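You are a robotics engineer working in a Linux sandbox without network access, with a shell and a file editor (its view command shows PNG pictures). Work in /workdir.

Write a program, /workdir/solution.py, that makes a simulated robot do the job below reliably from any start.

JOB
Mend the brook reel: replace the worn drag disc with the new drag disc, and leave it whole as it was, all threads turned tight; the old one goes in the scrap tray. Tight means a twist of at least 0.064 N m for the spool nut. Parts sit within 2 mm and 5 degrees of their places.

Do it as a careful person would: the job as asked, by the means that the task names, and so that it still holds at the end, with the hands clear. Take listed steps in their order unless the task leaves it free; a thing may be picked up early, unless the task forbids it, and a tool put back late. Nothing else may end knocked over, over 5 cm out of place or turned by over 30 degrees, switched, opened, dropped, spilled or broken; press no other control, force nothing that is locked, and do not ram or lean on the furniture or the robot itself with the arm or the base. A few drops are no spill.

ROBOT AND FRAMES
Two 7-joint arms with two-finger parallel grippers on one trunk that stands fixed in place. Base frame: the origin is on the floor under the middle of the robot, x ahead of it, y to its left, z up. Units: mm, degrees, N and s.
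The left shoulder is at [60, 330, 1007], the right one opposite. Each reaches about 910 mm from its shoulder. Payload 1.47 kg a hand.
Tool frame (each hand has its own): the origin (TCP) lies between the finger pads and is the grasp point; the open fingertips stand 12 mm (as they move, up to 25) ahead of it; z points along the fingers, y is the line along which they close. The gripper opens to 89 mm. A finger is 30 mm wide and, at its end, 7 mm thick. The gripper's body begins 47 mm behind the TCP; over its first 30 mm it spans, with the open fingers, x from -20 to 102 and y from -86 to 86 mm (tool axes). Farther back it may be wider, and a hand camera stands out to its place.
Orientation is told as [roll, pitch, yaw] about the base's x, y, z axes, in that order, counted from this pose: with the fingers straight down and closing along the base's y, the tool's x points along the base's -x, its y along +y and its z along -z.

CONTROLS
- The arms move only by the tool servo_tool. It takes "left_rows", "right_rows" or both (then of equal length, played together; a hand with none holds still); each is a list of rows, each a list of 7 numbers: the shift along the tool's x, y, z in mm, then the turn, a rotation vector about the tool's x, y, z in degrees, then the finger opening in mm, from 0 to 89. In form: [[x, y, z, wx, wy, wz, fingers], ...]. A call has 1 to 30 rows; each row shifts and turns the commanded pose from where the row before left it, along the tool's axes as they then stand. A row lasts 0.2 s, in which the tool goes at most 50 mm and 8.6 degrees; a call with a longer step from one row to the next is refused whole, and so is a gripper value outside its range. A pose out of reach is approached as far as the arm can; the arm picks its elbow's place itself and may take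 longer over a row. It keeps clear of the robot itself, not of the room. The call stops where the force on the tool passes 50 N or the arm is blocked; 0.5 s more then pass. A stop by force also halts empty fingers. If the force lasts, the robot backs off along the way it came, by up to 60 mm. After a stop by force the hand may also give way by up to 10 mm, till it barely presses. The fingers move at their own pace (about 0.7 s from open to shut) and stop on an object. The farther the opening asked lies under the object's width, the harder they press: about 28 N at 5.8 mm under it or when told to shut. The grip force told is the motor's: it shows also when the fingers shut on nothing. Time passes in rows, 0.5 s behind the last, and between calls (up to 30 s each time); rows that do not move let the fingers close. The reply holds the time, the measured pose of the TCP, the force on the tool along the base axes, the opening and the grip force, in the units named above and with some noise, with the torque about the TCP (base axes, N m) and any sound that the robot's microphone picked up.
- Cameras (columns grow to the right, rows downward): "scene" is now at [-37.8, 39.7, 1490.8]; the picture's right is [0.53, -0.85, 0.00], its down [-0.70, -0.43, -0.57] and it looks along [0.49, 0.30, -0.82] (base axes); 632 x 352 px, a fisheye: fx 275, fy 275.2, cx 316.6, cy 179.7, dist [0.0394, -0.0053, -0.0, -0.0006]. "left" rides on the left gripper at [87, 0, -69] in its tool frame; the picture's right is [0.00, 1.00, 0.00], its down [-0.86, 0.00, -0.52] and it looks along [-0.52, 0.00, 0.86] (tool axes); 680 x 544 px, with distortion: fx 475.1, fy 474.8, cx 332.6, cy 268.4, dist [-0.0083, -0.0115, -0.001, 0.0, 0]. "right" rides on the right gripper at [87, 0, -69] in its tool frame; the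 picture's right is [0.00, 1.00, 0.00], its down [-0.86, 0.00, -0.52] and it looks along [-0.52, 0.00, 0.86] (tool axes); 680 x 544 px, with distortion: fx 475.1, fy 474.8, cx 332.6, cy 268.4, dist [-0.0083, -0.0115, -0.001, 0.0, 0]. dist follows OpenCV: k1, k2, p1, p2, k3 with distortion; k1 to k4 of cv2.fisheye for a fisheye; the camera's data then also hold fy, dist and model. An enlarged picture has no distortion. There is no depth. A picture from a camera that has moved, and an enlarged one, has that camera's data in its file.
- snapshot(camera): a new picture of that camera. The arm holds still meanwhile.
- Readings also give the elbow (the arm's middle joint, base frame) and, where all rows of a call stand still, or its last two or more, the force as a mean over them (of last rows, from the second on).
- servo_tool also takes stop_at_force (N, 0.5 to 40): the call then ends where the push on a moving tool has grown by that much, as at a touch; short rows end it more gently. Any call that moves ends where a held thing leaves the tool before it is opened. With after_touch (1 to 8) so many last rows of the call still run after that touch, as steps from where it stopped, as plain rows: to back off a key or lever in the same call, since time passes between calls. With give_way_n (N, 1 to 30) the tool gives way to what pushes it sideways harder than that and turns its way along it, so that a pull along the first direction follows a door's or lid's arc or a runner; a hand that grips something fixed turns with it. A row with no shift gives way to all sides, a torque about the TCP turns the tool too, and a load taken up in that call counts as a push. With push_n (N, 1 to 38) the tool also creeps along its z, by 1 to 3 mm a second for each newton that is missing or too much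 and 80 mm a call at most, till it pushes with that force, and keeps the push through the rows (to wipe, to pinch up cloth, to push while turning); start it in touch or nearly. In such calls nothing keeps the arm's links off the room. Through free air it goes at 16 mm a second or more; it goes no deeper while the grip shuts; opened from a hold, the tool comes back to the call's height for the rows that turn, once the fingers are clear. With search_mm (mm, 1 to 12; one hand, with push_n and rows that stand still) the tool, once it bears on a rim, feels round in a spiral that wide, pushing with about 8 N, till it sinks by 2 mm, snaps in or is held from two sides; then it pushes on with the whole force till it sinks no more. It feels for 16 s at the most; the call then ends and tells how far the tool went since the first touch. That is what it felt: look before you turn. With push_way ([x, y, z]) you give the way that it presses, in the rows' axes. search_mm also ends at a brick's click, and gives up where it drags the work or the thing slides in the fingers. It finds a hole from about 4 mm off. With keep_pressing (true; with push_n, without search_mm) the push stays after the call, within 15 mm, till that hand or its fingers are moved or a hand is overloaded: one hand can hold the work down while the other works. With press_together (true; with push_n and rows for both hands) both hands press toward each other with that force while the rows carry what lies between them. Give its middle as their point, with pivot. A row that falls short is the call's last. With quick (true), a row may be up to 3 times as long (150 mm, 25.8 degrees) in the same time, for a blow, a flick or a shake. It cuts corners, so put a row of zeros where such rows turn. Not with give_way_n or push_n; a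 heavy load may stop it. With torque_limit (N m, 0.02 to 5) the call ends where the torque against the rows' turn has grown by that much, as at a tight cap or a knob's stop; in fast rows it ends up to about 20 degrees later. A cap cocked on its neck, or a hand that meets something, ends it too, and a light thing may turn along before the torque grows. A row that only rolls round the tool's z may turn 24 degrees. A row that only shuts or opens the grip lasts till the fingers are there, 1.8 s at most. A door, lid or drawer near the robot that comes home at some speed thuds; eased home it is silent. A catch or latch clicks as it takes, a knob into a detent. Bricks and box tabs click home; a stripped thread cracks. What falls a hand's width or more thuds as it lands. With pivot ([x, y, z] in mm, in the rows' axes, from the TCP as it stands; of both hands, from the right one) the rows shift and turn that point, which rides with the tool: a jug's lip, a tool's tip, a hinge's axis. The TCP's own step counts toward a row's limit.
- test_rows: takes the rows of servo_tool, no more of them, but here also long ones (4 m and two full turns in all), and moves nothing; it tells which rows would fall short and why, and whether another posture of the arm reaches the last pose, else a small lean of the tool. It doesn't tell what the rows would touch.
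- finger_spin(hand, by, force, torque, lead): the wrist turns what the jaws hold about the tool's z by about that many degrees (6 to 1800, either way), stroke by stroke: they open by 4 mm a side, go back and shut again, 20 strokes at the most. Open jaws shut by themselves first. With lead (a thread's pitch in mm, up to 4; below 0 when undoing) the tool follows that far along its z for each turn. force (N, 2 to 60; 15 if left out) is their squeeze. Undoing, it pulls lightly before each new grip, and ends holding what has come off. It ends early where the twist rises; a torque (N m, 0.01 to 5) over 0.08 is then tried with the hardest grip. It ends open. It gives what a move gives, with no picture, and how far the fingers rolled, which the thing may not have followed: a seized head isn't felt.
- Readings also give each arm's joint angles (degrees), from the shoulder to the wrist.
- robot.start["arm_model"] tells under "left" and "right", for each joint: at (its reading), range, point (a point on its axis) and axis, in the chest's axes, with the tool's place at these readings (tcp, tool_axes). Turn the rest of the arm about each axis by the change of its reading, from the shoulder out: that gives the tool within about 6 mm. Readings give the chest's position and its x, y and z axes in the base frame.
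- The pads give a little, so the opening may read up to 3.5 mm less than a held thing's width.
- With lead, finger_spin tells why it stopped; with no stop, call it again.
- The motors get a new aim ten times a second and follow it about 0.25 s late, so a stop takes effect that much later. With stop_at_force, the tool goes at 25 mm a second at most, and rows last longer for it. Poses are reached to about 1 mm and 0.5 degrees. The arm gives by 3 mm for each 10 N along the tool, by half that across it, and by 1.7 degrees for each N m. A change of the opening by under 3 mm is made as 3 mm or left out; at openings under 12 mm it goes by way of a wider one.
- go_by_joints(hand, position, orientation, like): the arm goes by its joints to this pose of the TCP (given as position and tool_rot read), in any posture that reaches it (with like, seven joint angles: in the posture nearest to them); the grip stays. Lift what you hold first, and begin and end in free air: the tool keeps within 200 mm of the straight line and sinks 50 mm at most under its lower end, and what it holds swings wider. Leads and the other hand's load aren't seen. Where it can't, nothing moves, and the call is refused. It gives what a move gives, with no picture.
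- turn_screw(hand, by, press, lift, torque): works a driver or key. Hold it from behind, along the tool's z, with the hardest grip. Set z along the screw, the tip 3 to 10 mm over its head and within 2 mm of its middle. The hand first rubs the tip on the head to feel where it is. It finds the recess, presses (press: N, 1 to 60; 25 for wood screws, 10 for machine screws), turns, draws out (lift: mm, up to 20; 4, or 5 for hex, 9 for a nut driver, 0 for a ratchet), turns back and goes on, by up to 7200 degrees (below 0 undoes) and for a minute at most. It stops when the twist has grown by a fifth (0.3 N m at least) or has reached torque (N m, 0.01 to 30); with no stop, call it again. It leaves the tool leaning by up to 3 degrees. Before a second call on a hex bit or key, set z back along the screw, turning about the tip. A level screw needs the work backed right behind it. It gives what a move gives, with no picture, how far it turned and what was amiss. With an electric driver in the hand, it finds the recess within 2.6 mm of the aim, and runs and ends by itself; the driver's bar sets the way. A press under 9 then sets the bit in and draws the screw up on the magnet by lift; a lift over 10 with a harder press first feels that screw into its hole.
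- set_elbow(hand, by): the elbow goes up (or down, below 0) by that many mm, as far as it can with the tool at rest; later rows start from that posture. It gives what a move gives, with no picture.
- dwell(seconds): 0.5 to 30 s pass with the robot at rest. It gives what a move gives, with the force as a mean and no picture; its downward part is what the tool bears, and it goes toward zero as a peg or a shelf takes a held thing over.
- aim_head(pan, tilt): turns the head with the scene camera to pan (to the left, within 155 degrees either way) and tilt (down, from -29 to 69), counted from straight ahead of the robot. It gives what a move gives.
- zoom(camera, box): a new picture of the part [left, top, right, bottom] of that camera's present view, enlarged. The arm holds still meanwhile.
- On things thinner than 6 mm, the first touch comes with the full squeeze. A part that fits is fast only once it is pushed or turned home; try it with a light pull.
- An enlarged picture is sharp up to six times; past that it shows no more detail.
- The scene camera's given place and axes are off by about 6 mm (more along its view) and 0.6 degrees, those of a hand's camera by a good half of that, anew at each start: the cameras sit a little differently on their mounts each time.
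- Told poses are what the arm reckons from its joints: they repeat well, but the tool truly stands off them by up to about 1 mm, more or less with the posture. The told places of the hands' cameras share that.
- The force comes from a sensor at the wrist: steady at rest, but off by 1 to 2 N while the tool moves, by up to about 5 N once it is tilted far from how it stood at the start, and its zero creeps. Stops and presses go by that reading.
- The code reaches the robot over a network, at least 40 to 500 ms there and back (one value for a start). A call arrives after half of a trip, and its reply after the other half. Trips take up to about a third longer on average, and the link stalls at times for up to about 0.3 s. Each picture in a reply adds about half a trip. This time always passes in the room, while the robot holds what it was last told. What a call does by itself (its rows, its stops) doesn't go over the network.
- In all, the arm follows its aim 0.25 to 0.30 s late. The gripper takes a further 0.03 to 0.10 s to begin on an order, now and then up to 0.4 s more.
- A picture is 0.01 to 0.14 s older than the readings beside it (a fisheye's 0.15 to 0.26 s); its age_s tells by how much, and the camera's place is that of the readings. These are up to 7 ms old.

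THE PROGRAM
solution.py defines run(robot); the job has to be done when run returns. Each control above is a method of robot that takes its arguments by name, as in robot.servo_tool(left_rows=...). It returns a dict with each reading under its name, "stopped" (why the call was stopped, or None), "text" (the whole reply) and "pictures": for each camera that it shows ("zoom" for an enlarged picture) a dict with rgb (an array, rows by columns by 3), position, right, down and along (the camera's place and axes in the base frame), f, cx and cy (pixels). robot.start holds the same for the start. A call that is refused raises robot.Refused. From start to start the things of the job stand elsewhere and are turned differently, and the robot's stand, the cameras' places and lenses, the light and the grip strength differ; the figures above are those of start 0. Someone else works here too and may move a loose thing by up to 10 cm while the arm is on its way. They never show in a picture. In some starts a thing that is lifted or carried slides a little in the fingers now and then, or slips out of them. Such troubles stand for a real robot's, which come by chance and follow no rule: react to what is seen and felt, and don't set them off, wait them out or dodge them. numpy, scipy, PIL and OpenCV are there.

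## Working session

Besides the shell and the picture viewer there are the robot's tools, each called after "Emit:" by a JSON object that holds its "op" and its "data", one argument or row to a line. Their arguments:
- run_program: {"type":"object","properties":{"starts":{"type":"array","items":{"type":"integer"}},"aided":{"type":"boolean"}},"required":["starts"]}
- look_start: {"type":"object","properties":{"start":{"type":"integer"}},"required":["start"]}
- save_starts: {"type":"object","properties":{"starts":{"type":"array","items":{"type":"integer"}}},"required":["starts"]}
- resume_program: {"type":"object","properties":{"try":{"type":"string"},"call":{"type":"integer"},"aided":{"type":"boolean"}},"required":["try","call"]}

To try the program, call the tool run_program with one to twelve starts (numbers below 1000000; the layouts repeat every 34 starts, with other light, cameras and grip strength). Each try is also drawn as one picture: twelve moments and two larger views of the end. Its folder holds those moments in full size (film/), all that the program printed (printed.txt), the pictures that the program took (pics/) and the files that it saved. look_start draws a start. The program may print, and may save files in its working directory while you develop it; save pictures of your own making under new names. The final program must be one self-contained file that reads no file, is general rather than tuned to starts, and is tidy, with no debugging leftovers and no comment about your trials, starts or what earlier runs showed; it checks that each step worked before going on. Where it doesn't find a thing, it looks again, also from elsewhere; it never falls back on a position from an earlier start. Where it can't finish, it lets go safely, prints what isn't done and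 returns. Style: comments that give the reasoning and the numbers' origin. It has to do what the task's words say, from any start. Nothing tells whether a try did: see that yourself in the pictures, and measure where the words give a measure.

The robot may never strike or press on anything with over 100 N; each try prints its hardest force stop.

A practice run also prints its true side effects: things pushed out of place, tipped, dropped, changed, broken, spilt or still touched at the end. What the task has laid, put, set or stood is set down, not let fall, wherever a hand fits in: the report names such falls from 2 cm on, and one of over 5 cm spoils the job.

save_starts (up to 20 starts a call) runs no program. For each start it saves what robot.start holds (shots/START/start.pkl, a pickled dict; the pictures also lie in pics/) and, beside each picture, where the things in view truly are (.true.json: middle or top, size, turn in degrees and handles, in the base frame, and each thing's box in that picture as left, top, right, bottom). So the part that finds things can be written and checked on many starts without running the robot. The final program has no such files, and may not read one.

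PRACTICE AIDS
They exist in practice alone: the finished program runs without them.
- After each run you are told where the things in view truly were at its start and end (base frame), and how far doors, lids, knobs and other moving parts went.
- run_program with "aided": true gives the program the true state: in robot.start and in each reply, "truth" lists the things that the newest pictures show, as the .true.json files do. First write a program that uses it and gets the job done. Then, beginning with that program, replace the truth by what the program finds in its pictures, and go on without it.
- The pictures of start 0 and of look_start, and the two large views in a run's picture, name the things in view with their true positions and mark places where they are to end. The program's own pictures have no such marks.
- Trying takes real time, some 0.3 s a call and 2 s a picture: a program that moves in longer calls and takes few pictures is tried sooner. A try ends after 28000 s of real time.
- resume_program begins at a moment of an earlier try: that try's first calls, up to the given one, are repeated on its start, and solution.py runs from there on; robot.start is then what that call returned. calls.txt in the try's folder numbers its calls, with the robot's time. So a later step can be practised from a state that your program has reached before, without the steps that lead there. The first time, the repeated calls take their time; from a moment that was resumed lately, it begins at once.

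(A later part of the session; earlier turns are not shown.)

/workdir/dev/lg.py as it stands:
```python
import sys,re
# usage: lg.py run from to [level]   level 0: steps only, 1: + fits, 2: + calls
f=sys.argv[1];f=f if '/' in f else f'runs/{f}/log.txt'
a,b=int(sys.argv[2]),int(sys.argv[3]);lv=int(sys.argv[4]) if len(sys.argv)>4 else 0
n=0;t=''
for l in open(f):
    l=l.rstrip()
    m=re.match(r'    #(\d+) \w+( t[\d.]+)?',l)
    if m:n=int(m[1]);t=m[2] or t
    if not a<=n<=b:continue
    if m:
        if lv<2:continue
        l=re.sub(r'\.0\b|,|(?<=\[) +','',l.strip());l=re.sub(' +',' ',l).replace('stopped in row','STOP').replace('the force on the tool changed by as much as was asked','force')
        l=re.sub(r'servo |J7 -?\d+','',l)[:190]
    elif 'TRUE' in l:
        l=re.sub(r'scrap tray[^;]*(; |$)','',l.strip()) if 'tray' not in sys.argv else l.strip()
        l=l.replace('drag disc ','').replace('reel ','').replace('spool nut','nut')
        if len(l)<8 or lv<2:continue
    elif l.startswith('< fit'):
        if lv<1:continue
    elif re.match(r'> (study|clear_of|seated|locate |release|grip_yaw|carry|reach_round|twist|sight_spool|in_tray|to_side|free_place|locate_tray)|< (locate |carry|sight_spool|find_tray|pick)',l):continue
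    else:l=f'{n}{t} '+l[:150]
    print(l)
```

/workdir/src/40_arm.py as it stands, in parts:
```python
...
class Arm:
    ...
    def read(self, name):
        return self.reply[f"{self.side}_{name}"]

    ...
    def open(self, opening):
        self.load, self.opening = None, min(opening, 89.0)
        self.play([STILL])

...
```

Emit:
{"op": "run_program", "data": {
  "starts": [0,2,3,4,5,6,7,8,10,12,14,21],
  "aided": true
}}

```text
start 0: the program ran to its end; ended at 488 s after 314 calls; force stops 0; side effects: none; picture: runs/018_start0/film.png
truly, at the start (base frame, mm): new drag disc middle [662.0, -185.0, 734.0], turned 69.0 degrees; reel spool middle [710.0, -55.0, 759.0], turned -130.0 degrees; spool nut middle [710.0, -55.0, 775.0], turned -90.0 degrees; scrap tray top [649.0, 141.0, 734.0], turned -73.0 degrees; paste tub middle [610.0, 340.0, 746.0], turned -78.0 degrees; scrap tray middle [649.0, 141.0, 741.0], turned -73.0 degrees; exhaust header middle [616.0, -405.0, 745.0], turned -80.0 degrees; leader packet middle [700.0, 334.0, 744.0], turned -98.0 degrees
truly, at the end (base frame, mm): reel spool middle [710.0, -55.0, 759.0], turned -129.0 degrees; spool nut middle [709.0, -55.0, 775.0], turned -69.0 degrees; worn drag disc middle [651.0, 141.0, 738.0], turned -59.0 degrees; scrap tray top [650.0, 141.0, 734.0], turned -73.0 degrees; paste tub middle [610.0, 340.0, 746.0], turned -78.0 degrees; exhaust header middle [616.0, -405.0, 745.0], turned -80.0 degrees; wind deflector middle [615.0, -484.0, 739.0], turned -104.0 degrees; leader packet middle [700.0, 334.0, 744.0], turned -98.0 degrees; roll cage middle [700.0, -390.0, 753.0], turned -85.0 degrees; brown carton back bottom flap middle [604.0, 540.0,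 741.0], turned to 0.0 degrees (shut 90.0, open 0.0); scrap tray middle [650.0, 141.0, 741.0], turned -73.0 degrees; racing seat middle [700.0, -475.0, 747.0], turned -100.0 degrees; small wing middle [608.0, -570.0, 738.0], turned -95.0 degrees; brown carton back wall middle [685.0, 540.0, 741.0], turned to 178.0 degrees (shut 90.0, open 0.0); fuel tank middle [700.0, -560.0, 737.0], turned -82.0 degrees; nymph case middle [800.0, 338.0, 743.0], turned -84.0 degrees
truly, parts that move: brown carton right bottom flap turns from 90 (shut) to 0 (open) degrees: -0 at the start, -0 to -0 on the way, -0 at the end; brown carton back bottom flap turns from 90 (shut) to 0 (open) degrees: 0 at the start, 0 to 0 on the way, 0 at the end; brown carton right wall turns from 90 (shut) to 0 (open) degrees: 2 at the start, 2 to 2 on the way, 2 at the end; brown carton back wall turns from 90 (shut) to 0 (open) degrees: 178 at the start, 178 to 178 on the way, 178 at the end
The reel is mended.
real s 839 cpu 8

start 2: the program ran to its end; ended at 564 s after 311 calls; force stops 0; side effects: none; picture: runs/018_start2/film.png
truly, at the start (base frame, mm): new drag disc middle [638.0, -170.0, 734.0], turned -137.0 degrees; reel spool middle [710.0, 45.0, 759.0], turned -130.0 degrees; spool nut middle [710.0, 45.0, 775.0], turned -90.0 degrees; scrap tray top [607.0, 247.0, 734.0], turned -123.0 degrees; exhaust header middle [616.0, -305.0, 745.0], turned -80.0 degrees; scrap tray middle [607.0, 247.0, 741.0], turned -123.0 degrees; wind deflector middle [615.0, -384.0, 739.0], turned -104.0 degrees; roll cage middle [700.0, -290.0, 753.0], turned -85.0 degrees; racing seat middle [700.0, -375.0, 747.0], turned -100.0 degrees; small wing middle [608.0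, -470.0, 738.0], turned -95.0 degrees
truly, at the end (base frame, mm): reel spool middle [710.0, 45.0, 759.0], turned -131.0 degrees; spool nut middle [710.0, 45.0, 775.0], turned -22.0 degrees; worn drag disc middle [609.0, 249.0, 738.0], turned -84.0 degrees; scrap tray top [608.0, 247.0, 734.0], turned -123.0 degrees; exhaust header middle [616.0, -305.0, 745.0], turned -80.0 degrees; wind deflector middle [615.0, -384.0, 739.0], turned -104.0 degrees; scrap tray middle [608.0, 247.0, 741.0], turned -123.0 degrees; paste tub middle [610.0, 440.0, 746.0], turned -78.0 degrees; small wing middle [608.0, -470.0, 738.0], turned -95.0 degrees; roll cage middle [700.0, -290.0, 753.0], turned -85.0 degrees; racing seat middle [700.0, -375.0, 747.0], turned -100.0 degrees; leader packet middle [700.0, 434.0, 744.0], turned -98.0 degrees; fuel tank middle [700.0, -460.0, 737.0], turned -82.0 degrees; thin wheel middle [795.0, -377.0, 751.0], turned -90.0 degrees; parachute pack middle [795.0, -290.0, 739.0], turned -75.0 degrees; brown carton back bottom flap middle [604.0, 640.0, 741.0], turned to 0.0 degrees (shut 90.0, open 0.0)
truly, parts that move: brown carton right bottom flap turns from 90 (shut) to 0 (open) degrees: -0 at the start, -0 to -0 on the way, -0 at the end; brown carton back bottom flap turns from 90 (shut) to 0 (open) degrees: 0 at the start, 0 to 0 on the way, 0 at the end; brown carton right wall turns from 90 (shut) to 0 (open) degrees: 2 at the start, 2 to 2 on the way, 2 at the end
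The reel is mended.
real s 902 cpu 8

start 3: the program ran to its end; ended at 505 s after 328 calls; force stops 0; side effects: none; picture: runs/018_start3/film.png
truly, at the start (base frame, mm): new drag disc middle [555.0, -106.0, 734.0], turned 72.0 degrees; reel spool middle [710.0, -55.0, 759.0], turned -130.0 degrees; spool nut middle [710.0, -55.0, 775.0], turned -90.0 degrees; scrap tray top [694.0, 175.0, 734.0], turned -89.0 degrees; exhaust header middle [616.0, -405.0, 745.0], turned -80.0 degrees; roll cage middle [700.0, -390.0, 753.0], turned -85.0 degrees; wind deflector middle [615.0, -484.0, 739.0], turned -104.0 degrees; racing seat middle [700.0, -475.0, 747.0], turned -100.0 degrees; parachute pack middle [795.0, -390.0, 739.0], turned -75.0 degrees; paste tub middle [610.0, 340.0, 746.0], turned -78.0 degrees; small wing middle [608.0, -570.0, 738.0], turned -95.0 degrees; thin wheel middle [795.0, -477.0, 751.0], turned -90.0 degrees; reel frame middle [716.0, -55.0, 754.0], turned -90.0 degrees; fuel tank middle [700.0, -560.0, 737.0], turned -82.0 degrees; scrap tray middle [694.0, 175.0, 741.0], turned -89.0 degrees; leader packet middle [700.0, 334.0, 744.0], turned -98.0 degrees
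truly, at the end (base frame, mm): reel spool middle [710.0, -55.0, 759.0], turned -134.0 degrees; spool nut middle [710.0, -55.0, 775.0], turned 14.0 degrees; worn drag disc middle [695.0, 176.0, 738.0], turned -57.0 degrees; scrap tray top [694.0, 175.0, 734.0], turned -89.0 degrees; paste tub middle [610.0, 340.0, 746.0], turned -78.0 degrees; exhaust header middle [616.0, -405.0, 745.0], turned -80.0 degrees; wind deflector middle [615.0, -484.0, 739.0], turned -104.0 degrees; leader packet middle [700.0, 334.0, 744.0], turned -98.0 degrees; roll cage middle [700.0, -390.0, 753.0], turned -85.0 degrees; brown carton back bottom flap middle [604.0, 540.0, 741.0], turned to 0.0 degrees (shut 90.0, open 0.0); racing seat middle [700.0, -475.0, 747.0], turned -100.0 degrees; small wing middle [608.0, -570.0, 738.0], turned -95.0 degrees; scrap tray middle [694.0, 175.0, 741.0], turned -89.0 degrees; brown carton right wall middle [685.0, 510.0, 734.0], turned to 2.0 degrees (shut 90.0, open 0.0); brown carton back wall middle [685.0, 540.0, 741.0], turned to 178.0 degrees (shut 90.0, open 0.0); fuel tank middle [700.0, -560.0, 737.0], turned -82.0 degrees
truly, parts that move: brown carton right bottom flap turns from 90 (shut) to 0 (open) degrees: -0 at the start, -0 to -0 on the way, -0 at the end; brown carton back bottom flap turns from 90 (shut) to 0 (open) degrees: 0 at the start, 0 to 0 on the way, 0 at the end; brown carton right wall turns from 90 (shut) to 0 (open) degrees: 2 at the start, 2 to 2 on the way, 2 at the end; brown carton back wall turns from 90 (shut) to 0 (open) degrees: 178 at the start, 178 to 178 on the way, 178 at the end; brown carton right top flap turns from 90 (shut) to 0 (open) degrees: -0 at the start, -0 to -0 on the way, -0 at the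 end
The reel is mended.
real s 883 cpu 8

start 4: the program ran to its end; ended at 525 s after 335 calls; force stops 0; side effects: none; picture: runs/018_start4/film.png
truly, at the start (base frame, mm): new drag disc middle [701.0, -160.0, 734.0], turned -3.0 degrees; reel spool middle [710.0, 95.0, 759.0], turned -130.0 degrees; spool nut middle [710.0, 95.0, 775.0], turned -90.0 degrees; scrap tray top [618.0, 296.0, 734.0], turned -59.0 degrees; scrap tray middle [618.0, 296.0, 741.0], turned -59.0 degrees; exhaust header middle [616.0, -255.0, 745.0], turned -80.0 degrees; wind deflector middle [615.0, -334.0, 739.0], turned -104.0 degrees; paste tub middle [610.0, 490.0, 746.0], turned -78.0 degrees; roll cage middle [700.0, -240.0, 753.0], turned -85.0 degrees; reel frame middle [716.0, 95.0, 754.0], turned -90.0 degrees; racing seat middle [700.0, -325.0, 747.0], turned -100.0 degrees; small wing middle [608.0, -420.0, 738.0], turned -95.0 degrees; leader packet middle [700.0, 484.0, 744.0], turned -98.0 degrees
truly, at the end (base frame, mm): reel spool middle [710.0, 95.0, 759.0], turned -132.0 degrees; spool nut middle [711.0, 95.0, 775.0], turned -34.0 degrees; worn drag disc middle [620.0, 297.0, 738.0], turned -76.0 degrees; scrap tray top [618.0, 296.0, 734.0], turned -59.0 degrees; wind deflector middle [615.0, -334.0, 739.0], turned -104.0 degrees; scrap tray middle [618.0, 296.0, 741.0], turned -59.0 degrees; exhaust header middle [616.0, -255.0, 745.0], turned -80.0 degrees; small wing middle [608.0, -420.0, 738.0], turned -95.0 degrees; paste tub middle [610.0, 490.0, 746.0], turned -78.0 degrees; racing seat middle [700.0, -325.0, 747.0], turned -100.0 degrees; roll cage middle [700.0, -240.0, 753.0], turned -85.0 degrees; fuel tank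 middle [700.0, -410.0, 737.0], turned -82.0 degrees; leader packet middle [700.0, 484.0, 744.0], turned -98.0 degrees; thin wheel middle [795.0, -327.0, 751.0], turned -90.0 degrees; thin wheel middle [795.0, -399.0, 751.0], turned -90.0 degrees; parachute pack middle [795.0, -240.0, 739.0], turned -75.0 degrees
truly, parts that move: brown carton right bottom flap turns from 90 (shut) to 0 (open) degrees: -0 at the start, -0 to -0 on the way, -0 at the end; brown carton right wall turns from 90 (shut) to 0 (open) degrees: 2 at the start, 2 to 2 on the way, 2 at the end
The reel is mended.
real s 869 cpu 9

start 5: the program ran to its end; ended at 510 s after 330 calls; force stops 0; side effects: none; picture: runs/018_start5/film.png
truly, at the start (base frame, mm): new drag disc middle [710.0, -101.0, 734.0], turned 159.0 degrees; reel spool middle [710.0, 45.0, 759.0], turned -130.0 degrees; spool nut middle [710.0, 45.0, 775.0], turned -90.0 degrees; scrap tray top [623.0, 172.0, 734.0], turned -66.0 degrees; paste tub middle [610.0, 440.0, 746.0], turned -78.0 degrees; leader packet middle [700.0, 434.0, 744.0], turned -98.0 degrees; scrap tray middle [623.0, 172.0, 741.0], turned -66.0 degrees; exhaust header middle [616.0, -305.0, 745.0], turned -80.0 degrees; nymph case middle [800.0, 438.0, 743.0], turned -84.0 degrees; roll cage middle [700.0, -290.0, 753.0], turned -85.0 degrees; brown carton right bottom flap middle [608.0, 610.0, 734.0], turned to -0.0 degrees (shut 90.0, open 0.0); brown carton right wall middle [685.0, 610.0, 734.0], turned to 2.0 degrees (shut 90.0, open 0.0); wind deflector middle [615.0, -384.0, 739.0], turned -104.0 degrees; reel frame middle [716.0, 45.0, 754.0], turned -90.0 degrees; brown carton back bottom flap middle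 [604.0, 640.0, 741.0], turned to 0.0 degrees (shut 90.0, open 0.0); brown carton back wall middle [685.0, 640.0, 741.0], turned to 178.0 degrees (shut 90.0, open 0.0)
truly, at the end (base frame, mm): new drag disc middle [711.0, 45.0, 746.0], turned -175.0 degrees; reel spool middle [711.0, 45.0, 759.0], turned -130.0 degrees; spool nut middle [711.0, 45.0, 775.0], turned -30.0 degrees; worn drag disc middle [625.0, 173.0, 738.0], turned -89.0 degrees; scrap tray top [624.0, 172.0, 734.0], turned -66.0 degrees; exhaust header middle [616.0, -305.0, 745.0], turned -80.0 degrees; wind deflector middle [615.0, -384.0, 739.0], turned -104.0 degrees; paste tub middle [610.0, 440.0, 746.0], turned -78.0 degrees; small wing middle [608.0, -470.0, 738.0], turned -95.0 degrees; scrap tray middle [624.0, 172.0, 741.0], turned -66.0 degrees; roll cage middle [700.0, -290.0, 753.0], turned -85.0 degrees; racing seat middle [700.0, -375.0, 747.0], turned -100.0 degrees; leader packet middle [700.0, 434.0, 744.0], turned -98.0 degrees; fuel tank middle [700.0, -460.0, 737.0], turned -82.0 degrees; thin wheel middle [795.0, -377.0, 751.0], turned -90.0 degrees; parachute pack middle [795.0, -290.0, 739.0], turned -75.0 degrees
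truly, parts that move: brown carton right bottom flap turns from 90 (shut) to 0 (open) degrees: -0 at the start, -0 to -0 on the way, -0 at the end; brown carton right wall turns from 90 (shut) to 0 (open) degrees: 2 at the start, 2 to 2 on the way, 2 at the end; brown carton back bottom flap turns from 90 (shut) to 0 (open) degrees: 0 at the start, 0 to 0 on the way, 0 at the end; brown carton back wall turns from 90 (shut) to 0 (open) degrees: 178 at the start, 178 to 178 on the way, 178 at the end
Trying again: the spool is not in the fingers.
The reel is mended.
real s 861 cpu 9

start 6: the program ran to its end; ended at 513 s after 303 calls; force stops 0; side effects: none; picture: runs/018_start6/film.png
truly, at the start (base frame, mm): new drag disc middle [609.0, -102.0, 734.0], turned 81.0 degrees; reel spool middle [710.0, 95.0, 759.0], turned -130.0 degrees; spool nut middle [710.0, 95.0, 775.0], turned -90.0 degrees; scrap tray top [623.0, 294.0, 734.0], turned -121.0 degrees; exhaust header middle [616.0, -255.0, 745.0], turned -80.0 degrees; scrap tray middle [623.0, 294.0, 741.0], turned -121.0 degrees; wind deflector middle [615.0, -334.0, 739.0], turned -104.0 degrees; roll cage middle [700.0, -240.0, 753.0], turned -85.0 degrees; racing seat middle [700.0, -325.0, 747.0], turned -100.0 degrees
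truly, at the end (base frame, mm): reel spool middle [711.0, 96.0, 759.0], turned -130.0 degrees; spool nut middle [711.0, 96.0, 775.0], turned -16.0 degrees; worn drag disc middle [625.0, 296.0, 738.0], turned -78.0 degrees; scrap tray top [623.0, 294.0, 734.0], turned -121.0 degrees; wind deflector middle [615.0, -334.0, 739.0], turned -104.0 degrees; exhaust header middle [616.0, -255.0, 745.0], turned -80.0 degrees; scrap tray middle [623.0, 294.0, 741.0], turned -121.0 degrees; small wing middle [608.0, -420.0, 738.0], turned -95.0 degrees; paste tub middle [610.0, 490.0, 746.0], turned -78.0 degrees; racing seat middle [700.0, -325.0, 747.0], turned -100.0 degrees; roll cage middle [700.0, -240.0, 753.0], turned -85.0 degrees; fuel tank middle [700.0, -410.0, 737.0], turned -82.0 degrees; leader packet middle [700.0, 484.0, 744.0], turned -98.0 degrees; thin wheel middle [795.0, -327.0, 751.0], turned -90.0 degrees; thin wheel middle [795.0, -399.0, 751.0], turned -90.0 degrees; parachute pack middle [795.0, -240.0, 739.0], turned -75.0 degrees
truly, parts that move: brown carton right bottom flap turns from 90 (shut) to 0 (open) degrees: -0 at the start, -0 to -0 on the way, -0 at the end; brown carton right wall turns from 90 (shut) to 0 (open) degrees: 2 at the start, 2 to 2 on the way, 2 at the end
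The reel is mended.
real s 900 cpu 9

start 7: the program ran to its end; ended at 554 s after 329 calls; force stops 0; side effects: none; picture: runs/018_start7/film.png
truly, at the start (base frame, mm): new drag disc middle [680.0, 34.0, 734.0], turned 48.0 degrees; reel spool middle [710.0, -55.0, 759.0], turned -130.0 degrees; spool nut middle [710.0, -55.0, 775.0], turned -90.0 degrees; scrap tray top [589.0, 69.0, 734.0], turned -70.0 degrees; exhaust header middle [616.0, -405.0, 745.0], turned -80.0 degrees; roll cage middle [700.0, -390.0, 753.0], turned -85.0 degrees; wind deflector middle [615.0, -484.0, 739.0], turned -104.0 degrees; racing seat middle [700.0, -475.0, 747.0], turned -100.0 degrees; scrap tray middle [589.0, 69.0, 741.0], turned -70.0 degrees; parachute pack middle [795.0, -390.0, 739.0], turned -75.0 degrees; small wing middle [608.0, -570.0, 738.0], turned -95.0 degrees; reel frame middle [716.0, -55.0, 754.0], turned -90.0 degrees; thin wheel middle [795.0, -477.0, 751.0], turned -90.0 degrees; paste tub middle [610.0, 340.0, 746.0], turned -78.0 degrees; fuel tank middle [700.0, -560.0, 737.0], turned -82.0 degrees; thin wheel middle [795.0, -549.0, 751.0], turned -90.0 degrees
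truly, at the end (base frame, mm): new drag disc middle [710.0, -54.0, 746.0], turned -19.0 degrees; reel spool middle [710.0, -55.0, 759.0], turned -133.0 degrees; spool nut middle [710.0, -55.0, 775.0], turned -2.0 degrees; worn drag disc middle [591.0, 70.0, 738.0], turned -68.0 degrees; scrap tray top [590.0, 70.0, 734.0], turned -70.0 degrees; paste tub middle [610.0, 340.0, 746.0], turned -78.0 degrees; exhaust header middle [616.0, -405.0, 745.0], turned -80.0 degrees; wind deflector middle [615.0, -484.0, 739.0], turned -104.0 degrees; leader packet middle [700.0, 334.0, 744.0], turned -98.0 degrees; roll cage middle [700.0, -390.0, 753.0], turned -85.0 degrees; brown carton back bottom flap middle [604.0, 540.0, 741.0], turned to 0.0 degrees (shut 90.0, open 0.0); racing seat middle [700.0, -475.0, 747.0], turned -100.0 degrees; small wing middle [608.0, -570.0, 738.0], turned -95.0 degrees; scrap tray middle [590.0, 70.0, 741.0], turned -70.0 degrees; brown carton back wall middle [685.0, 540.0, 741.0], turned to 178.0 degrees (shut 90.0, open 0.0); fuel tank middle [700.0, -560.0, 737.0], turned -82.0 degrees
truly, parts that move: brown carton right bottom flap turns from 90 (shut) to 0 (open) degrees: -0 at the start, -0 to -0 on the way, -0 at the end; brown carton back bottom flap turns from 90 (shut) to 0 (open) degrees: 0 at the start, 0 to 0 on the way, 0 at the end; brown carton right wall turns from 90 (shut) to 0 (open) degrees: 2 at the start, 2 to 2 on the way, 2 at the end; brown carton back wall turns from 90 (shut) to 0 (open) degrees: 178 at the start, 178 to 178 on the way, 178 at the end
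The reel is mended.
real s 901 cpu 8

start 8: the program ran to its end; ended at 532 s after 339 calls; force stops 0; side effects: none; picture: runs/018_start8/film.png
truly, at the start (base frame, mm): new drag disc middle [724.0, 105.0, 734.0], turned -178.0 degrees; reel spool middle [710.0, -55.0, 759.0], turned -130.0 degrees; scrap tray top [589.0, 103.0, 734.0], turned -79.0 degrees; scrap tray middle [589.0, 103.0, 741.0], turned -79.0 degrees; exhaust header middle [616.0, -405.0, 745.0], turned -80.0 degrees; roll cage middle [700.0, -390.0, 753.0], turned -85.0 degrees; reel frame middle [716.0, -55.0, 754.0], turned -90.0 degrees; paste tub middle [610.0, 340.0, 746.0], turned -78.0 degrees; wind deflector middle [615.0, -484.0, 739.0], turned -104.0 degrees; racing seat middle [700.0, -475.0, 747.0], turned -100.0 degrees; parachute pack middle [795.0, -390.0, 739.0], turned -75.0 degrees; leader packet middle [700.0, 334.0, 744.0], turned -98.0 degrees; small wing middle [608.0, -570.0, 738.0], turned -95.0 degrees
truly, at the end (base frame, mm): new drag disc middle [711.0, -54.0, 746.0], turned -170.0 degrees; reel spool middle [711.0, -54.0, 759.0], turned -136.0 degrees; spool nut middle [711.0, -55.0, 775.0], turned 14.0 degrees; worn drag disc middle [591.0, 104.0, 738.0], turned -65.0 degrees; scrap tray top [590.0, 103.0, 734.0], turned -79.0 degrees; paste tub middle [610.0, 340.0, 746.0], turned -78.0 degrees; exhaust header middle [616.0, -405.0, 745.0], turned -80.0 degrees; wind deflector middle [615.0, -484.0, 739.0], turned -104.0 degrees; leader packet middle [700.0, 334.0, 744.0], turned -98.0 degrees; brown carton right bottom flap middle [608.0, 510.0, 734.0], turned to -0.0 degrees (shut 90.0, open 0.0); roll cage middle [700.0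, -390.0, 753.0], turned -85.0 degrees; brown carton back bottom flap middle [604.0, 540.0, 741.0], turned to 0.0 degrees (shut 90.0, open 0.0); scrap tray middle [590.0, 103.0, 741.0], turned -79.0 degrees; racing seat middle [700.0, -475.0, 747.0], turned -100.0 degrees; small wing middle [608.0, -570.0, 738.0], turned -95.0 degrees; brown carton back wall middle [685.0, 540.0, 741.0], turned to 178.0 degrees (shut 90.0, open 0.0)
truly, parts that move: brown carton right bottom flap turns from 90 (shut) to 0 (open) degrees: -0 at the start, -0 to -0 on the way, -0 at the end; brown carton back bottom flap turns from 90 (shut) to 0 (open) degrees: 0 at the start, 0 to 0 on the way, 0 at the end; brown carton right wall turns from 90 (shut) to 0 (open) degrees: 2 at the start, 2 to 2 on the way, 2 at the end; brown carton back wall turns from 90 (shut) to 0 (open) degrees: 178 at the start, 178 to 178 on the way, 178 at the end; brown carton back top flap turns from 90 (shut) to 0 (open) degrees: 0 at the start, 0 to 0 on the way, 0 at the end
Trying again: the new drag disc is not in the fingers.
The reel is mended.
real s 874 cpu 9

start 10: the program ran to its end; ended at 526 s after 310 calls; force stops 0; side effects: none; picture: runs/018_start10/film.png
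truly, at the start (base frame, mm): new drag disc middle [627.0, 170.0, 734.0], turned -175.0 degrees; reel spool middle [710.0, 45.0, 759.0], turned -130.0 degrees; spool nut middle [710.0, 45.0, 775.0], turned -90.0 degrees; scrap tray top [662.0, -88.0, 734.0], turned -176.0 degrees; scrap tray middle [662.0, -88.0, 741.0], turned -176.0 degrees; exhaust header middle [616.0, -305.0, 745.0], turned -80.0 degrees; roll cage middle [700.0, -290.0, 753.0], turned -85.0 degrees; wind deflector middle [615.0, -384.0, 739.0], turned -104.0 degrees; paste tub middle [610.0, 440.0, 746.0], turned -78.0 degrees; reel frame middle [716.0, 45.0, 754.0], turned -90.0 degrees
truly, at the end (base frame, mm): new drag disc middle [710.0, 45.0, 746.0], turned -174.0 degrees; reel spool middle [710.0, 46.0, 759.0], turned -131.0 degrees; spool nut middle [710.0, 45.0, 775.0], turned -23.0 degrees; worn drag disc middle [665.0, -86.0, 738.0], turned -109.0 degrees; scrap tray top [662.0, -88.0, 734.0], turned -176.0 degrees; exhaust header middle [616.0, -305.0, 745.0], turned -80.0 degrees; wind deflector middle [615.0, -384.0, 739.0], turned -104.0 degrees; paste tub middle [610.0, 440.0, 746.0], turned -78.0 degrees; small wing middle [608.0, -470.0, 738.0], turned -95.0 degrees; roll cage middle [700.0, -290.0, 753.0], turned -85.0 degrees; racing seat middle [700.0, -375.0, 747.0], turned -100.0 degrees; leader packet middle [700.0, 434.0, 744.0], turned -98.0 degrees; fuel tank middle [700.0, -460.0, 737.0], turned -82.0 degrees; scrap tray middle [662.0, -88.0, 741.0], turned -176.0 degrees; thin wheel middle [795.0, -377.0, 751.0], turned -90.0 degrees; parachute pack middle [795.0, -290.0, 739.0], turned -75.0 degrees
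truly, parts that move: brown carton right bottom flap turns from 90 (shut) to 0 (open) degrees: -0 at the start, -0 to -0 on the way, -0 at the end; brown carton back bottom flap turns from 90 (shut) to 0 (open) degrees: 0 at the start, 0 to 0 on the way, 0 at the end; brown carton right wall turns from 90 (shut) to 0 (open) degrees: 2 at the start, 2 to 2 on the way, 2 at the end
The reel is mended.
real s 862 cpu 8

start 12: the program ran to its end; ended at 476 s after 312 calls; force stops 0; side effects: none; picture: runs/018_start12/film.png
truly, at the start (base frame, mm): new drag disc middle [743.0, -43.0, 734.0], turned -157.0 degrees; reel spool middle [710.0, 95.0, 759.0], turned -130.0 degrees; spool nut middle [710.0, 95.0, 775.0], turned -90.0 degrees; scrap tray top [662.0, 316.0, 734.0], turned -68.0 degrees; exhaust header middle [616.0, -255.0, 745.0], turned -80.0 degrees; roll cage middle [700.0, -240.0, 753.0], turned -85.0 degrees; wind deflector middle [615.0, -334.0, 739.0], turned -104.0 degrees; scrap tray middle [662.0, 316.0, 741.0], turned -68.0 degrees; reel frame middle [716.0, 95.0, 754.0], turned -90.0 degrees; racing seat middle [700.0, -325.0, 747.0], turned -100.0 degrees; small wing middle [608.0, -420.0, 738.0], turned -95.0 degrees
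truly, at the end (base frame, mm): reel spool middle [710.0, 95.0, 759.0], turned -132.0 degrees; spool nut middle [710.0, 95.0, 775.0], turned -18.0 degrees; worn drag disc middle [664.0, 316.0, 738.0], turned -77.0 degrees; scrap tray top [662.0, 316.0, 734.0], turned -68.0 degrees; wind deflector middle [615.0, -334.0, 739.0], turned -104.0 degrees; exhaust header middle [616.0, -255.0, 745.0], turned -80.0 degrees; small wing middle [608.0, -420.0, 738.0], turned -95.0 degrees; scrap tray middle [662.0, 316.0, 741.0], turned -68.0 degrees; paste tub middle [610.0, 490.0, 746.0], turned -78.0 degrees; racing seat middle [700.0, -325.0, 747.0], turned -100.0 degrees; roll cage middle [700.0, -240.0, 753.0], turned -85.0 degrees; fuel tank middle [700.0, -410.0, 737.0], turned -82.0 degrees; leader packet middle [700.0, 484.0, 744.0], turned -98.0 degrees; thin wheel middle [795.0, -327.0, 751.0], turned -90.0 degrees; thin wheel middle [795.0, -399.0, 751.0], turned -90.0 degrees; parachute pack middle [795.0, -240.0, 739.0], turned -75.0 degrees
truly, parts that move: brown carton right wall turns from 90 (shut) to 0 (open) degrees: 2 at the start, 2 to 2 on the way, 2 at the end; brown carton right top flap turns from 90 (shut) to 0 (open) degrees: -0 at the start, -0 to -0 on the way, -0 at the end
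Trying again: the worn drag disc is not in the fingers.
The reel is mended.
real s 842 cpu 8

start 14: the program ran to its end; ended at 620 s after 313 calls; force stops 0; side effects: none; picture: runs/018_start14/film.png
truly, at the start (base frame, mm): new drag disc middle [796.0, 181.0, 734.0], turned 164.0 degrees; reel spool middle [710.0, 95.0, 759.0], turned -130.0 degrees; spool nut middle [710.0, 95.0, 775.0], turned -90.0 degrees; scrap tray top [648.0, 231.0, 734.0], turned -76.0 degrees; exhaust header middle [616.0, -255.0, 745.0], turned -80.0 degrees; roll cage middle [700.0, -240.0, 753.0], turned -85.0 degrees; reel frame middle [716.0, 95.0, 754.0], turned -90.0 degrees; wind deflector middle [615.0, -334.0, 739.0], turned -104.0 degrees; racing seat middle [700.0, -325.0, 747.0], turned -100.0 degrees; scrap tray middle [648.0, 231.0, 741.0], turned -76.0 degrees; parachute pack middle [795.0, -240.0, 739.0], turned -75.0 degrees; small wing middle [608.0, -420.0, 738.0], turned -95.0 degrees; paste tub middle [610.0, 490.0, 746.0], turned -78.0 degrees
truly, at the end (base frame, mm): new drag disc middle [709.0, 96.0, 746.0], turned 161.0 degrees; reel spool middle [709.0, 95.0, 759.0], turned -130.0 degrees; spool nut middle [710.0, 95.0, 775.0], turned -26.0 degrees; worn drag disc middle [650.0, 231.0, 738.0], turned -83.0 degrees; scrap tray top [648.0, 231.0, 734.0], turned -76.0 degrees; wind deflector middle [615.0, -334.0, 739.0], turned -104.0 degrees; exhaust header middle [616.0, -255.0, 745.0], turned -80.0 degrees; small wing middle [608.0, -420.0, 738.0], turned -95.0 degrees; paste tub middle [610.0, 490.0, 746.0], turned -78.0 degrees; scrap tray middle [648.0, 231.0, 741.0], turned -76.0 degrees; racing seat middle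 [700.0, -325.0, 747.0], turned -100.0 degrees; roll cage middle [700.0, -240.0, 753.0], turned -85.0 degrees; fuel tank middle [700.0, -410.0, 737.0], turned -82.0 degrees; leader packet middle [700.0, 484.0, 744.0], turned -98.0 degrees; thin wheel middle [795.0, -327.0, 751.0], turned -90.0 degrees; thin wheel middle [795.0, -399.0, 751.0], turned -90.0 degrees
truly, parts that move: brown carton right bottom flap turns from 90 (shut) to 0 (open) degrees: -0 at the start, -0 to -0 on the way, -0 at the end
The reel is mended.
real s 956 cpu 8

start 21: the program ran to its end; ended at 481 s after 322 calls; force stops 0; side effects: none; picture: runs/018_start21/film.png
truly, at the start (base frame, mm): new drag disc middle [742.0, -214.0, 734.0], turned 30.0 degrees; reel spool middle [710.0, -55.0, 759.0], turned -130.0 degrees; spool nut middle [710.0, -55.0, 775.0], turned -90.0 degrees; scrap tray top [688.0, 135.0, 734.0], turned -65.0 degrees; paste tub middle [610.0, 340.0, 746.0], turned -78.0 degrees; leader packet middle [700.0, 334.0, 744.0], turned -98.0 degrees; scrap tray middle [688.0, 135.0, 741.0], turned -65.0 degrees; nymph case middle [800.0, 338.0, 743.0], turned -84.0 degrees; brown carton right bottom flap middle [608.0, 510.0, 734.0], turned to -0.0 degrees (shut 90.0, open 0.0); brown carton right wall middle [685.0, 510.0, 734.0], turned to 2.0 degrees (shut 90.0, open 0.0); brown carton back bottom flap middle [604.0, 540.0, 741.0], turned to 0.0 degrees (shut 90.0, open 0.0); brown carton back wall middle [685.0, 540.0, 741.0], turned to 178.0 degrees (shut 90.0, open 0.0); brown carton right top flap middle [763.0, 510.0, 734.0], turned to -0.0 degrees (shut 90.0, open 0.0); brown carton back top flap middle [766.0, 540.0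, 741.0], turned to 0.0 degrees (shut 90.0, open 0.0); reel frame middle [716.0, -55.0, 754.0], turned -90.0 degrees; exhaust header middle [616.0, -405.0, 745.0], turned -80.0 degrees
truly, at the end (base frame, mm): reel spool middle [710.0, -55.0, 759.0], turned -134.0 degrees; spool nut middle [710.0, -55.0, 775.0], turned 10.0 degrees; worn drag disc middle [691.0, 134.0, 738.0], turned -58.0 degrees; scrap tray top [688.0, 135.0, 734.0], turned -65.0 degrees; paste tub middle [610.0, 340.0, 746.0], turned -78.0 degrees; exhaust header middle [616.0, -405.0, 745.0], turned -80.0 degrees; wind deflector middle [615.0, -484.0, 739.0], turned -104.0 degrees; leader packet middle [700.0, 334.0, 744.0], turned -98.0 degrees; roll cage middle [700.0, -390.0, 753.0], turned -85.0 degrees; brown carton back bottom flap middle [604.0, 540.0, 741.0], turned to 0.0 degrees (shut 90.0, open 0.0); racing seat middle [700.0, -475.0, 747.0], turned -100.0 degrees; small wing middle [608.0, -570.0, 738.0], turned -95.0 degrees; scrap tray middle [688.0, 135.0, 741.0], turned -65.0 degrees; brown carton back wall middle [685.0, 540.0, 741.0], turned to 178.0 degrees (shut 90.0, open 0.0); fuel tank middle [700.0, -560.0, 737.0], turned -82.0 degrees; nymph case middle [800.0, 338.0, 743.0], turned -84.0 degrees
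truly, parts that move: brown carton right bottom flap turns from 90 (shut) to 0 (open) degrees: -0 at the start, -0 to -0 on the way, -0 at the end; brown carton right wall turns from 90 (shut) to 0 (open) degrees: 2 at the start, 2 to 2 on the way, 2 at the end; brown carton back bottom flap turns from 90 (shut) to 0 (open) degrees: 0 at the start, 0 to 0 on the way, 0 at the end; brown carton back wall turns from 90 (shut) to 0 (open) degrees: 178 at the start, 178 to 178 on the way, 178 at the end; brown carton right top flap turns from 90 (shut) to 0 (open) degrees: -0 at the start, -0 to -0 on the way, -0 at the end; brown carton back top flap turns from 90 (shut) to 0 (open) degrees: 0 at the start, 0 to 0 on the way, 0 at the end
The reel is mended.
real s 856 cpu 8
```

```bash
cd /workdir && cat > dev/sum.py <<'E'
import sys,re,glob
for d in sorted(glob.glob(f'runs/{sys.argv[1]}_start*'),key=lambda s:int(s.split('start')[1])):
    L=open(d+'/log.txt').read().split('\n');n=0;T={};out=[];tw=None;last=None;hop=None;pend=None
    for i,l in enumerate(L):
        m=re.match(r'    #(\d+) ',l)
        if m:
            n=int(m[1]);t=re.search(r'\] T(-?[\d.]+) w([\d.]+)/([\d.]+)',l)
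            if t:
                last=float(t[1]);g=t[3]
                if tw is not None: tw.append(last)
            if hop is not None and 'servo' in l: hop+=1
        if 'TRUE' in l:
            for s in l.strip()[5:].split('; '):
                k=re.match(r'(\D+?) (-?\d.*)',s);T[k[1].replace(' drag disc','').replace('reel ','').replace('spool nut','nut')]=k[2]
        if l.startswith('> thread_on'): hop=0
        if l.startswith(('> release','> screw_down','!')) and hop is not None: out.append(f'h{hop}');hop=None
        if l.startswith('> screw_down'): out.append('sp'+T.get('spool','0 0 0 0').split()[3]+'/'+T.get('frame','0 0 0 0').split()[3])
        if l.startswith('> tighten'): tw=[last]
        if l.startswith('< tighten'):
            out.append('tw%d:%s g%s'%(n,' '.join('%d'%round(100*(x-tw[0])) for x in tw[1:]),g));tw=None
        if l.startswith('!') and not L[i-1].startswith('!'): out.append(f'[{n} {l[2:70]}]');pend=(n,len(out)-1)
        if pend and n>=pend[0]+3:
            k=[x for x in ('nut','new','worn','spool') if x in out[pend[1]]]
            if k: out[pend[1]]+='->'+T.get(k[0],'?')
            pend=None
    print(d.split('start')[1],' '.join(out),'END',T.get('spool'),'|',T.get('frame'))
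E
python3 dev/sum.py 018
```

```text
0 h5 h6 h6 sp-131/-90 tw306:7 10 10 14 g25.9 END 710 -55 759 -129 0 | 716 -55 754 -91 0
2 h5 h5 h5 sp-132/-91 tw303:7 11 10 14 g25.8 END 710 45 759 -131 0 | 716 45 754 -91 0
3 h5 h15 h6 sp-132/-91 tw320:3 7 9 11 12 17 g27.2 END 710 -55 759 -134 0 | 716 -55 754 -91 0
4 h5 h5 h6 sp-130/-90 tw327:9 11 11 7 0 7 13 g25.9 END 710 95 759 -132 0 | 717 95 754 -91 0
5 h5 h1 [221 carry Mishap('the spool is not in the fingers')]->742 180 748 -135 0 h5 h6 sp-131/-90 tw322:7 6 2 9 12 15 g21.9 END 711 45 759 -130 0 | 717 45 754 -91 0
6 h5 h5 h8 sp-129/-89 tw295:5 12 13 g25.7 END 711 96 759 -130 0 | 717 95 754 -91 0
7 h5 h5 h5 sp-131/-90 tw311:0 -1 -1 0 -1 0 -1 -1 -1 g25.4 tw321:10 11 9 12 15 g25.2 END 710 -55 759 -133 0 | 716 -55 754 -91 0
8 [54 pick Mishap('the new drag disc is not in the fingers')]->710 35 734 -176 0 h5 h5 h5 sp-130/-89 tw331:10 11 16 g24.9 END 711 -54 759 -136 0 | 717 -55 754 -92 0
10 h5 h4 h6 sp-131/-90 tw302:8 10 11 10 11 10 7 13 g26.3 END 710 46 759 -131 0 | 716 45 754 -91 0
12 [176 put_down Mishap('the worn drag disc is not in the fingers')]->664 316 738 -77 0 h5 h6 h6 sp-131/-90 tw304:6 10 10 15 g25.8 END 710 95 759 -132 0 | 716 95 754 -91 0
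14 h5 h6 h6 sp-130/-91 tw305:7 7 12 10 15 g25.6 END 709 95 759 -130 0 | 716 95 754 -91 0
21 h5 h6 h6 sp-130/-89 tw314:9 11 10 11 7 9 11 9 6 g19.3 END 710 -55 759 -134 0 | 716 -55 754 -91 0
```

```bash
cd /workdir && for s in 8 0 21; do python3 - $s <<'E'
import sys,re
L=open(f'runs/018_start{sys.argv[1]}/log.txt').read().split('> screw_down')[1].split('\n');o=[];sp=fr=None
for l in L:
    m=re.match(r'    #(\d+) ',l)
    if m:n=m[1]
    if l.startswith('> tighten'):o.append('TIGHTEN')
    if 'TRUE' in l:
        a=re.search(r'reel spool \S+ \S+ \S+ (\S+) (\S+)',l);b=re.search(r'reel frame \S+ \S+ \S+ (\S+)',l)
        s2,f2=(a[1] if a else sp),(b[1] if b else fr)
        if (s2,f2)!=(sp,fr):o.append(f'{n}:{s2}/{f2}')
        sp,fr=s2,f2
print(' '.join(o))
E
done; python3 dev/lg.py 018_start8 322 334 2 | cut -c1-170;  python3 dev/lg.py 018_start3 218 240 2 | grep -v fit | cut -c1-150
```

```text
281:-131/-90 283:-131/-91 285:-132/-91 287:-132/-92 288:-132/-91 289:-133/-91 290:-132/-91 293:-133/-92 294:-133/-91 295:-133/-92 296:-133/-91 301:-133/-92 302:-133/-91 303:-133/-92 304:-133/-91 305:-133/-92 306:-133/-91 309:-133/-92 310:-133/-91 311:-133/-92 312:-134/-91 319:-135/-91 320:-134/-91 321:-135/-91 327:-133/-88 328:-134/-90 TIGHTEN 329:-136/-92
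255:-132/-91 256:-130/-90 258:-129/-89 259:-130/-90 260:-129/-89 262:-128/-89 265:-129/-90 266:-129/-89 267:-129/-90 268:-129/-89 269:-129/-90 273:-130/-91 274:-129/-89 275:-129/-90 276:-129/-89 278:-128/-89 283:-128/-90 284:-128/-89 285:-128/-90 286:-128/-89 287:-128/-90 293:-129/-90 294:-128/-90 295:-129/-90 296:-128/-89 297:-128/-90 298:-128/-89 299:-128/-90 300:-127/-89 TIGHTEN 303:-128/-90 304:-129/-92 305:-129/-91
258:-132/-91 259:-129/-89 260:-130/-90 261:-129/-90 262:-130/-91 263:-130/-90 267:-130/-89 268:-130/-90 270:-131/-90 272:-132/-91 273:-131/-90 276:-132/-90 277:-131/-90 280:-132/-90 281:-131/-89 282:-132/-90 285:-131/-89 286:-132/-90 291:-131/-90 294:-132/-90 295:-131/-89 296:-132/-91 297:-131/-89 298:-133/-91 299:-132/-90 300:-133/-90 304:-132/-89 305:-132/-90 TIGHTEN 306:-134/-92 307:-134/-91 308:-134/-92 310:-134/-91 311:-134/-92 315:-134/-91
#322 t504.4 r n7 [0. 0. 0.3 0. 0. -89.8] [710.3 -55.3 805.2] [0 0 0.2] F[0.3 0.6 0.2] T0.01 w16/25.5 
TRUE new 710 -55 746 -169 0
#323 t506.8 r n9 [0. 0. 0. 0. 0. 90.] [710.5 -55 805.1] [0.1 0 -90.1] F[0.5 0.9 0.3] T0.01 w16/25.7 
TRUE new 711 -55 746 -169 0; spool 711 -55 759 -135 0; nut 711 -55 776 -162 0
#324 t509.6 r n7 [0. 0. 0. 0. 0. -90.2] [710.8 -55 804.6] [0.1 -0.1 0.2] F[0.7 0.3 0] T0.01 w16/25.2 
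#325 t512.1 r n9 [0. 0. 0. 0. 0. 90.] [710.6 -54.7 804.4] [0 -0.2 -89.8] F[0.4 0.8 -0.1] T0 w16/25.3 
TRUE nut 711 -55 775 108 0
#326 t514.8 r n7 [0. 0. 0. 0. 0. -89.9] [710.9 -54.9 804.6] [0 -0.3 0] F[0.6 0.6 0] T0.01 w16/25.4 
TRUE nut 711 -55 775 109 0
#327 t517.2 r n9 [0. 0. 0. 0. 0. 90.] [710.7 -56 804.2] [-0.1 -0.2 -78] F[0.4 -0.8 0.2] T-0.07 w16/25.3  ['STOP 9 (right hand): the torque grew by the amount asked; the c
TRUE new 711 -56 746 -167 0; spool 711 -56 759 -133 0; nut 711 -56 775 31 0; frame 717 -56 754 -88 0
#328 t520.1 r n7 [-0. 0.6 -0.3 0. 0. -78.1] [710.9 -54.9 804.5] [-0.1 0.1 0.2] F[0.4 0.4 0.1] T0 w16/24.7 
TRUE new 711 -55 746 -168 0; spool 711 -55 759 -134 0; nut 711 -55 775 29 0; frame 717 -55 754 -90 0
328 t520.1 > tighten
#329 t521 r n1 [0. 0. 0. 0. 0. 6.] [710.9 -54.8 804.5] [0 0.1 -5.7] F[0.5 0.6 0] T0.1 w16/25 
TRUE new 711 -54 746 -170 0; spool 711 -54 759 -136 0; nut 711 -55 775 23 0; frame 717 -55 754 -92 0
#330 t521.8 r n1 [0. 0. 0. 0. 0. 6.] [710.9 -54.8 804.5] [0 0.1 -11.5] F[0.3 0.1 0.2] T0.11 w16/25 
TRUE nut 711 -55 775 18 0
#331 t522.7 r n1 [0. 0. 0. 0. 0. 6.] [710.9 -54.8 804.5] [0 0 -17.4] F[0.6 0.2 0] T0.16 w16/24.9 
TRUE nut 711 -54 775 13 0
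331 t522.7 < tighten  = True
#332 t523.8 r n1 [0. 0. 0. 0. 0. 0.] [710.9 -54.8 804.5] [0 0 -17.9] F[0.4 0.5 0.1] T0 w24.4/0.1 
TRUE nut 711 -55 775 14 0
#333 t525 r n3 [0. 0. -21.5 0. 0. 0. ] [710.3 -55 826.1] [0 0.1 -17.9] F[0.5 0.6 -0.3] T-0.01 w24.4/0 
#334 t526.7 r n5 [-11.4 -28.6 -47.3 0. -0.1 -26.8] [718.2 -84.7 873.9] [0 -0.1 9.1] F[0.4 0.6 0] T-0.01 w88.8/0.1 
#218 t320.2 r n3 [6. -98.1 24.7 0. 0.1 6.7] [712 -153.3 818.9] [0 -0.1 2.5] F[0 0 -0.3] T0.01 w70.8/0 
#219 t322 r n2 [0.9 -1.1 36.5 0. 0.1 0.3] [711.6 -155.9 782.6] [0 -0.1 2] F[-0.1 -0.1 -0.3] T0 w70.8/0 
#220 t322.9 r n1 [0.2 1.1 0.1 -0. 0.1 -0.2] [711 -155 782.4] [0 -0.1 2] F[-0.2 -0.1 -0.2] T0.01 w70.8/0.1 
#221 t325.4 r n9 [-0.2 0.6 22. -0. 0.1 -0.2] [710.9 -153.8 759.8] [-0.1 0 2.5] F[-0.1 -0.1 -0.2] T0 w70.8/0.1 
#222 t326.6 r n2 [0. 0. 0. 0. 0. 0.] [711 -153.9 760] [-0.1 0 2.5] F[-0.1 -0.2 0.3] T0 w59.6/26 
TRUE spool 711 -154 749 -128 0
#223 zoom real 587
223 t326.6 > thread_on right 36.00 A
#224 t328.3 r n4 [0. -0.1 -46.7 0. 0. 0. ] [710.2 -154 807] [-0.1 0.1 2.5] F[-0.2 -0.1 -0.9] T0 w59.6/26.3 
TRUE spool 710 -155 795 -128 0
#225 t329.9 r n5 [-4.6 100.4 0.2 -0.1 -0.1 2.1] [712.5 -53.5 806.2] [-0.1 0.1 0] F[-0.1 -0.1 -0.9] T-0.01 w60.1/27 
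TRUE spool 712 -54 789 -132 1
225 t329.9 > check_grasp right
#226 zoom real 593
TRUE spool 712 -54 790 -132 1
#227 t331.1 r n1 [0.9 0. -4.5 -0.1 -0.1 -0.4] [712.2 -53.3 811.9] [0 0 0.6] F[0.1 -0.1 -0.9] T0 w60.1/27.2 
TRUE spool 712 -54 795 -131 1
#228 t331.9 r n1 [0.6 -0.2 2.5 0. 0. 0. ] [712.3 -53.5 808.9] [0 0.1 0.6] F[-0.1 -0.1 -0.7] T0.01 w60.1/26.4 
TRUE spool 712 -54 792 -131 1
#229 t336.4 r n30 [0.6 0. 35. 0. 0. 0. ] [711.3 -54.1 789.7] [0 0.1 0.6] F[0.2 -0.4 -0.9] T-0.01 w60.1/26.3  ['STOP 19 (right hand): force; the comman
TRUE new 711 -54 746 61 0; spool 711 -54 773 -131 1; frame 718 -55 754 -91 0
#230 t337.3 r n1 [-0.6 1.3 -2.5 0. 0. 0. ] [711.9 -52.1 792.5] [-0.1 0.1 0.6] F[-0.9 -1.3 -0.7] T0.01 w60.1/26.3 
TRUE new 712 -54 746 61 1; spool 712 -52 776 -131 1; frame 718 -54 754 -91 1
#231 t338.8 r n17 [0. -0.7 19.8 -0.1 0. 0. ] [711.7 -52.4 792] [-0.1 0.1 0.6] F[0 -0.7 0.1] T0 w60.1/26.5  ['STOP 4 (right hand): force; the commanded
TRUE new 712 -54 746 61 0; spool 712 -53 775 -131 1; frame 718 -55 754 -91 0
#232 t339.6 r n1 [-1. -1.5 -2.5 0. 0. 0. ] [713.2 -53.2 794.8] [0 0 0.6] F[-0.4 -0.4 -0.6] T0.01 w60.1/26.4 
TRUE spool 713 -54 778 -131 1
#233 t341.5 r n19 [0.5 -0.7 22.1 0.1 0.1 -0. ] [713 -53.5 792.2] [-0.1 0.1 0.6] F[0.2 -0.3 0.1] T0 w60.1/26.5  ['STOP 6 (right hand): force; the comma
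TRUE spool 713 -54 775 -131 1
#234 t342.4 r n1 [2.7 -0.3 -2.5 0. 0. 0. ] [710.8 -53.5 793.7] [0 0.1 0.6] F[0 -0.2 -0.8] T0 w60.1/26.8 
TRUE spool 711 -54 777 -131 1
#235 t344.4 r n18 [0.5 -0.3 21. 0.1 -0. -0. ] [711 -53.6 791.6] [0.2 0 0.6] F[0.6 -0.2 0.1] T-0.01 w60.1/27  ['STOP 7 (right hand): force; the command
TRUE spool 711 -54 775 -131 2
#236 t345.4 r n1 [0.1 0.9 -2.5 0. 0. 0. ] [710.2 -52.9 794.4] [0.2 -0.1 0.6] F[-0.1 -0.1 -0.6] T0 w60.1/26.6 
TRUE new 711 -54 746 60 0; spool 710 -53 777 -131 2; frame 717 -55 754 -91 0
#237 t347.6 r n19 [-0.7 0.1 21.7 -0. 0.1 0. ] [710.6 -54 788.9] [0.1 0 0.6] F[0.8 -0.7 -1] T0 w60.1/26.9  ['STOP 8 (right hand): force; the commanded 
TRUE spool 710 -54 772 -131 2; frame 717 -55 754 -92 0
#238 t348.6 r n1 [-1.3 0.8 -2.5 0. 0. 0. ] [711.6 -52.3 792.4] [0.1 0 0.6] F[-0.6 -1.3 -1] T0 w60.1/26.5 
TRUE new 711 -54 748 60 5; spool 711 -53 775 -131 2; frame 717 -54 756 -91 5
#239 t352.8 r n17 [-0.2 -0.9 19.7 0. 0. 0. ] [711.5 -54.1 776.5] [0.2 -0.1 0.6] F[0.3 -1 0.2] T0 w60.1/26.5  ['STOP 17 (right hand): force; the comman
TRUE new 712 -54 746 61 2; spool 711 -54 759 -131 2; frame 718 -55 754 -90 0
#240 t353.9 r n1 [0. 0. 0. 0. 0. 0.] [711.2 -53.6 776.3] [0.2 -0.1 0.6] F[0.1 -0.3 -0.2] T0.01 w71.5/0 
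TRUE new 712 -54 746 61 0; spool 711 -54 759 -132 0
```

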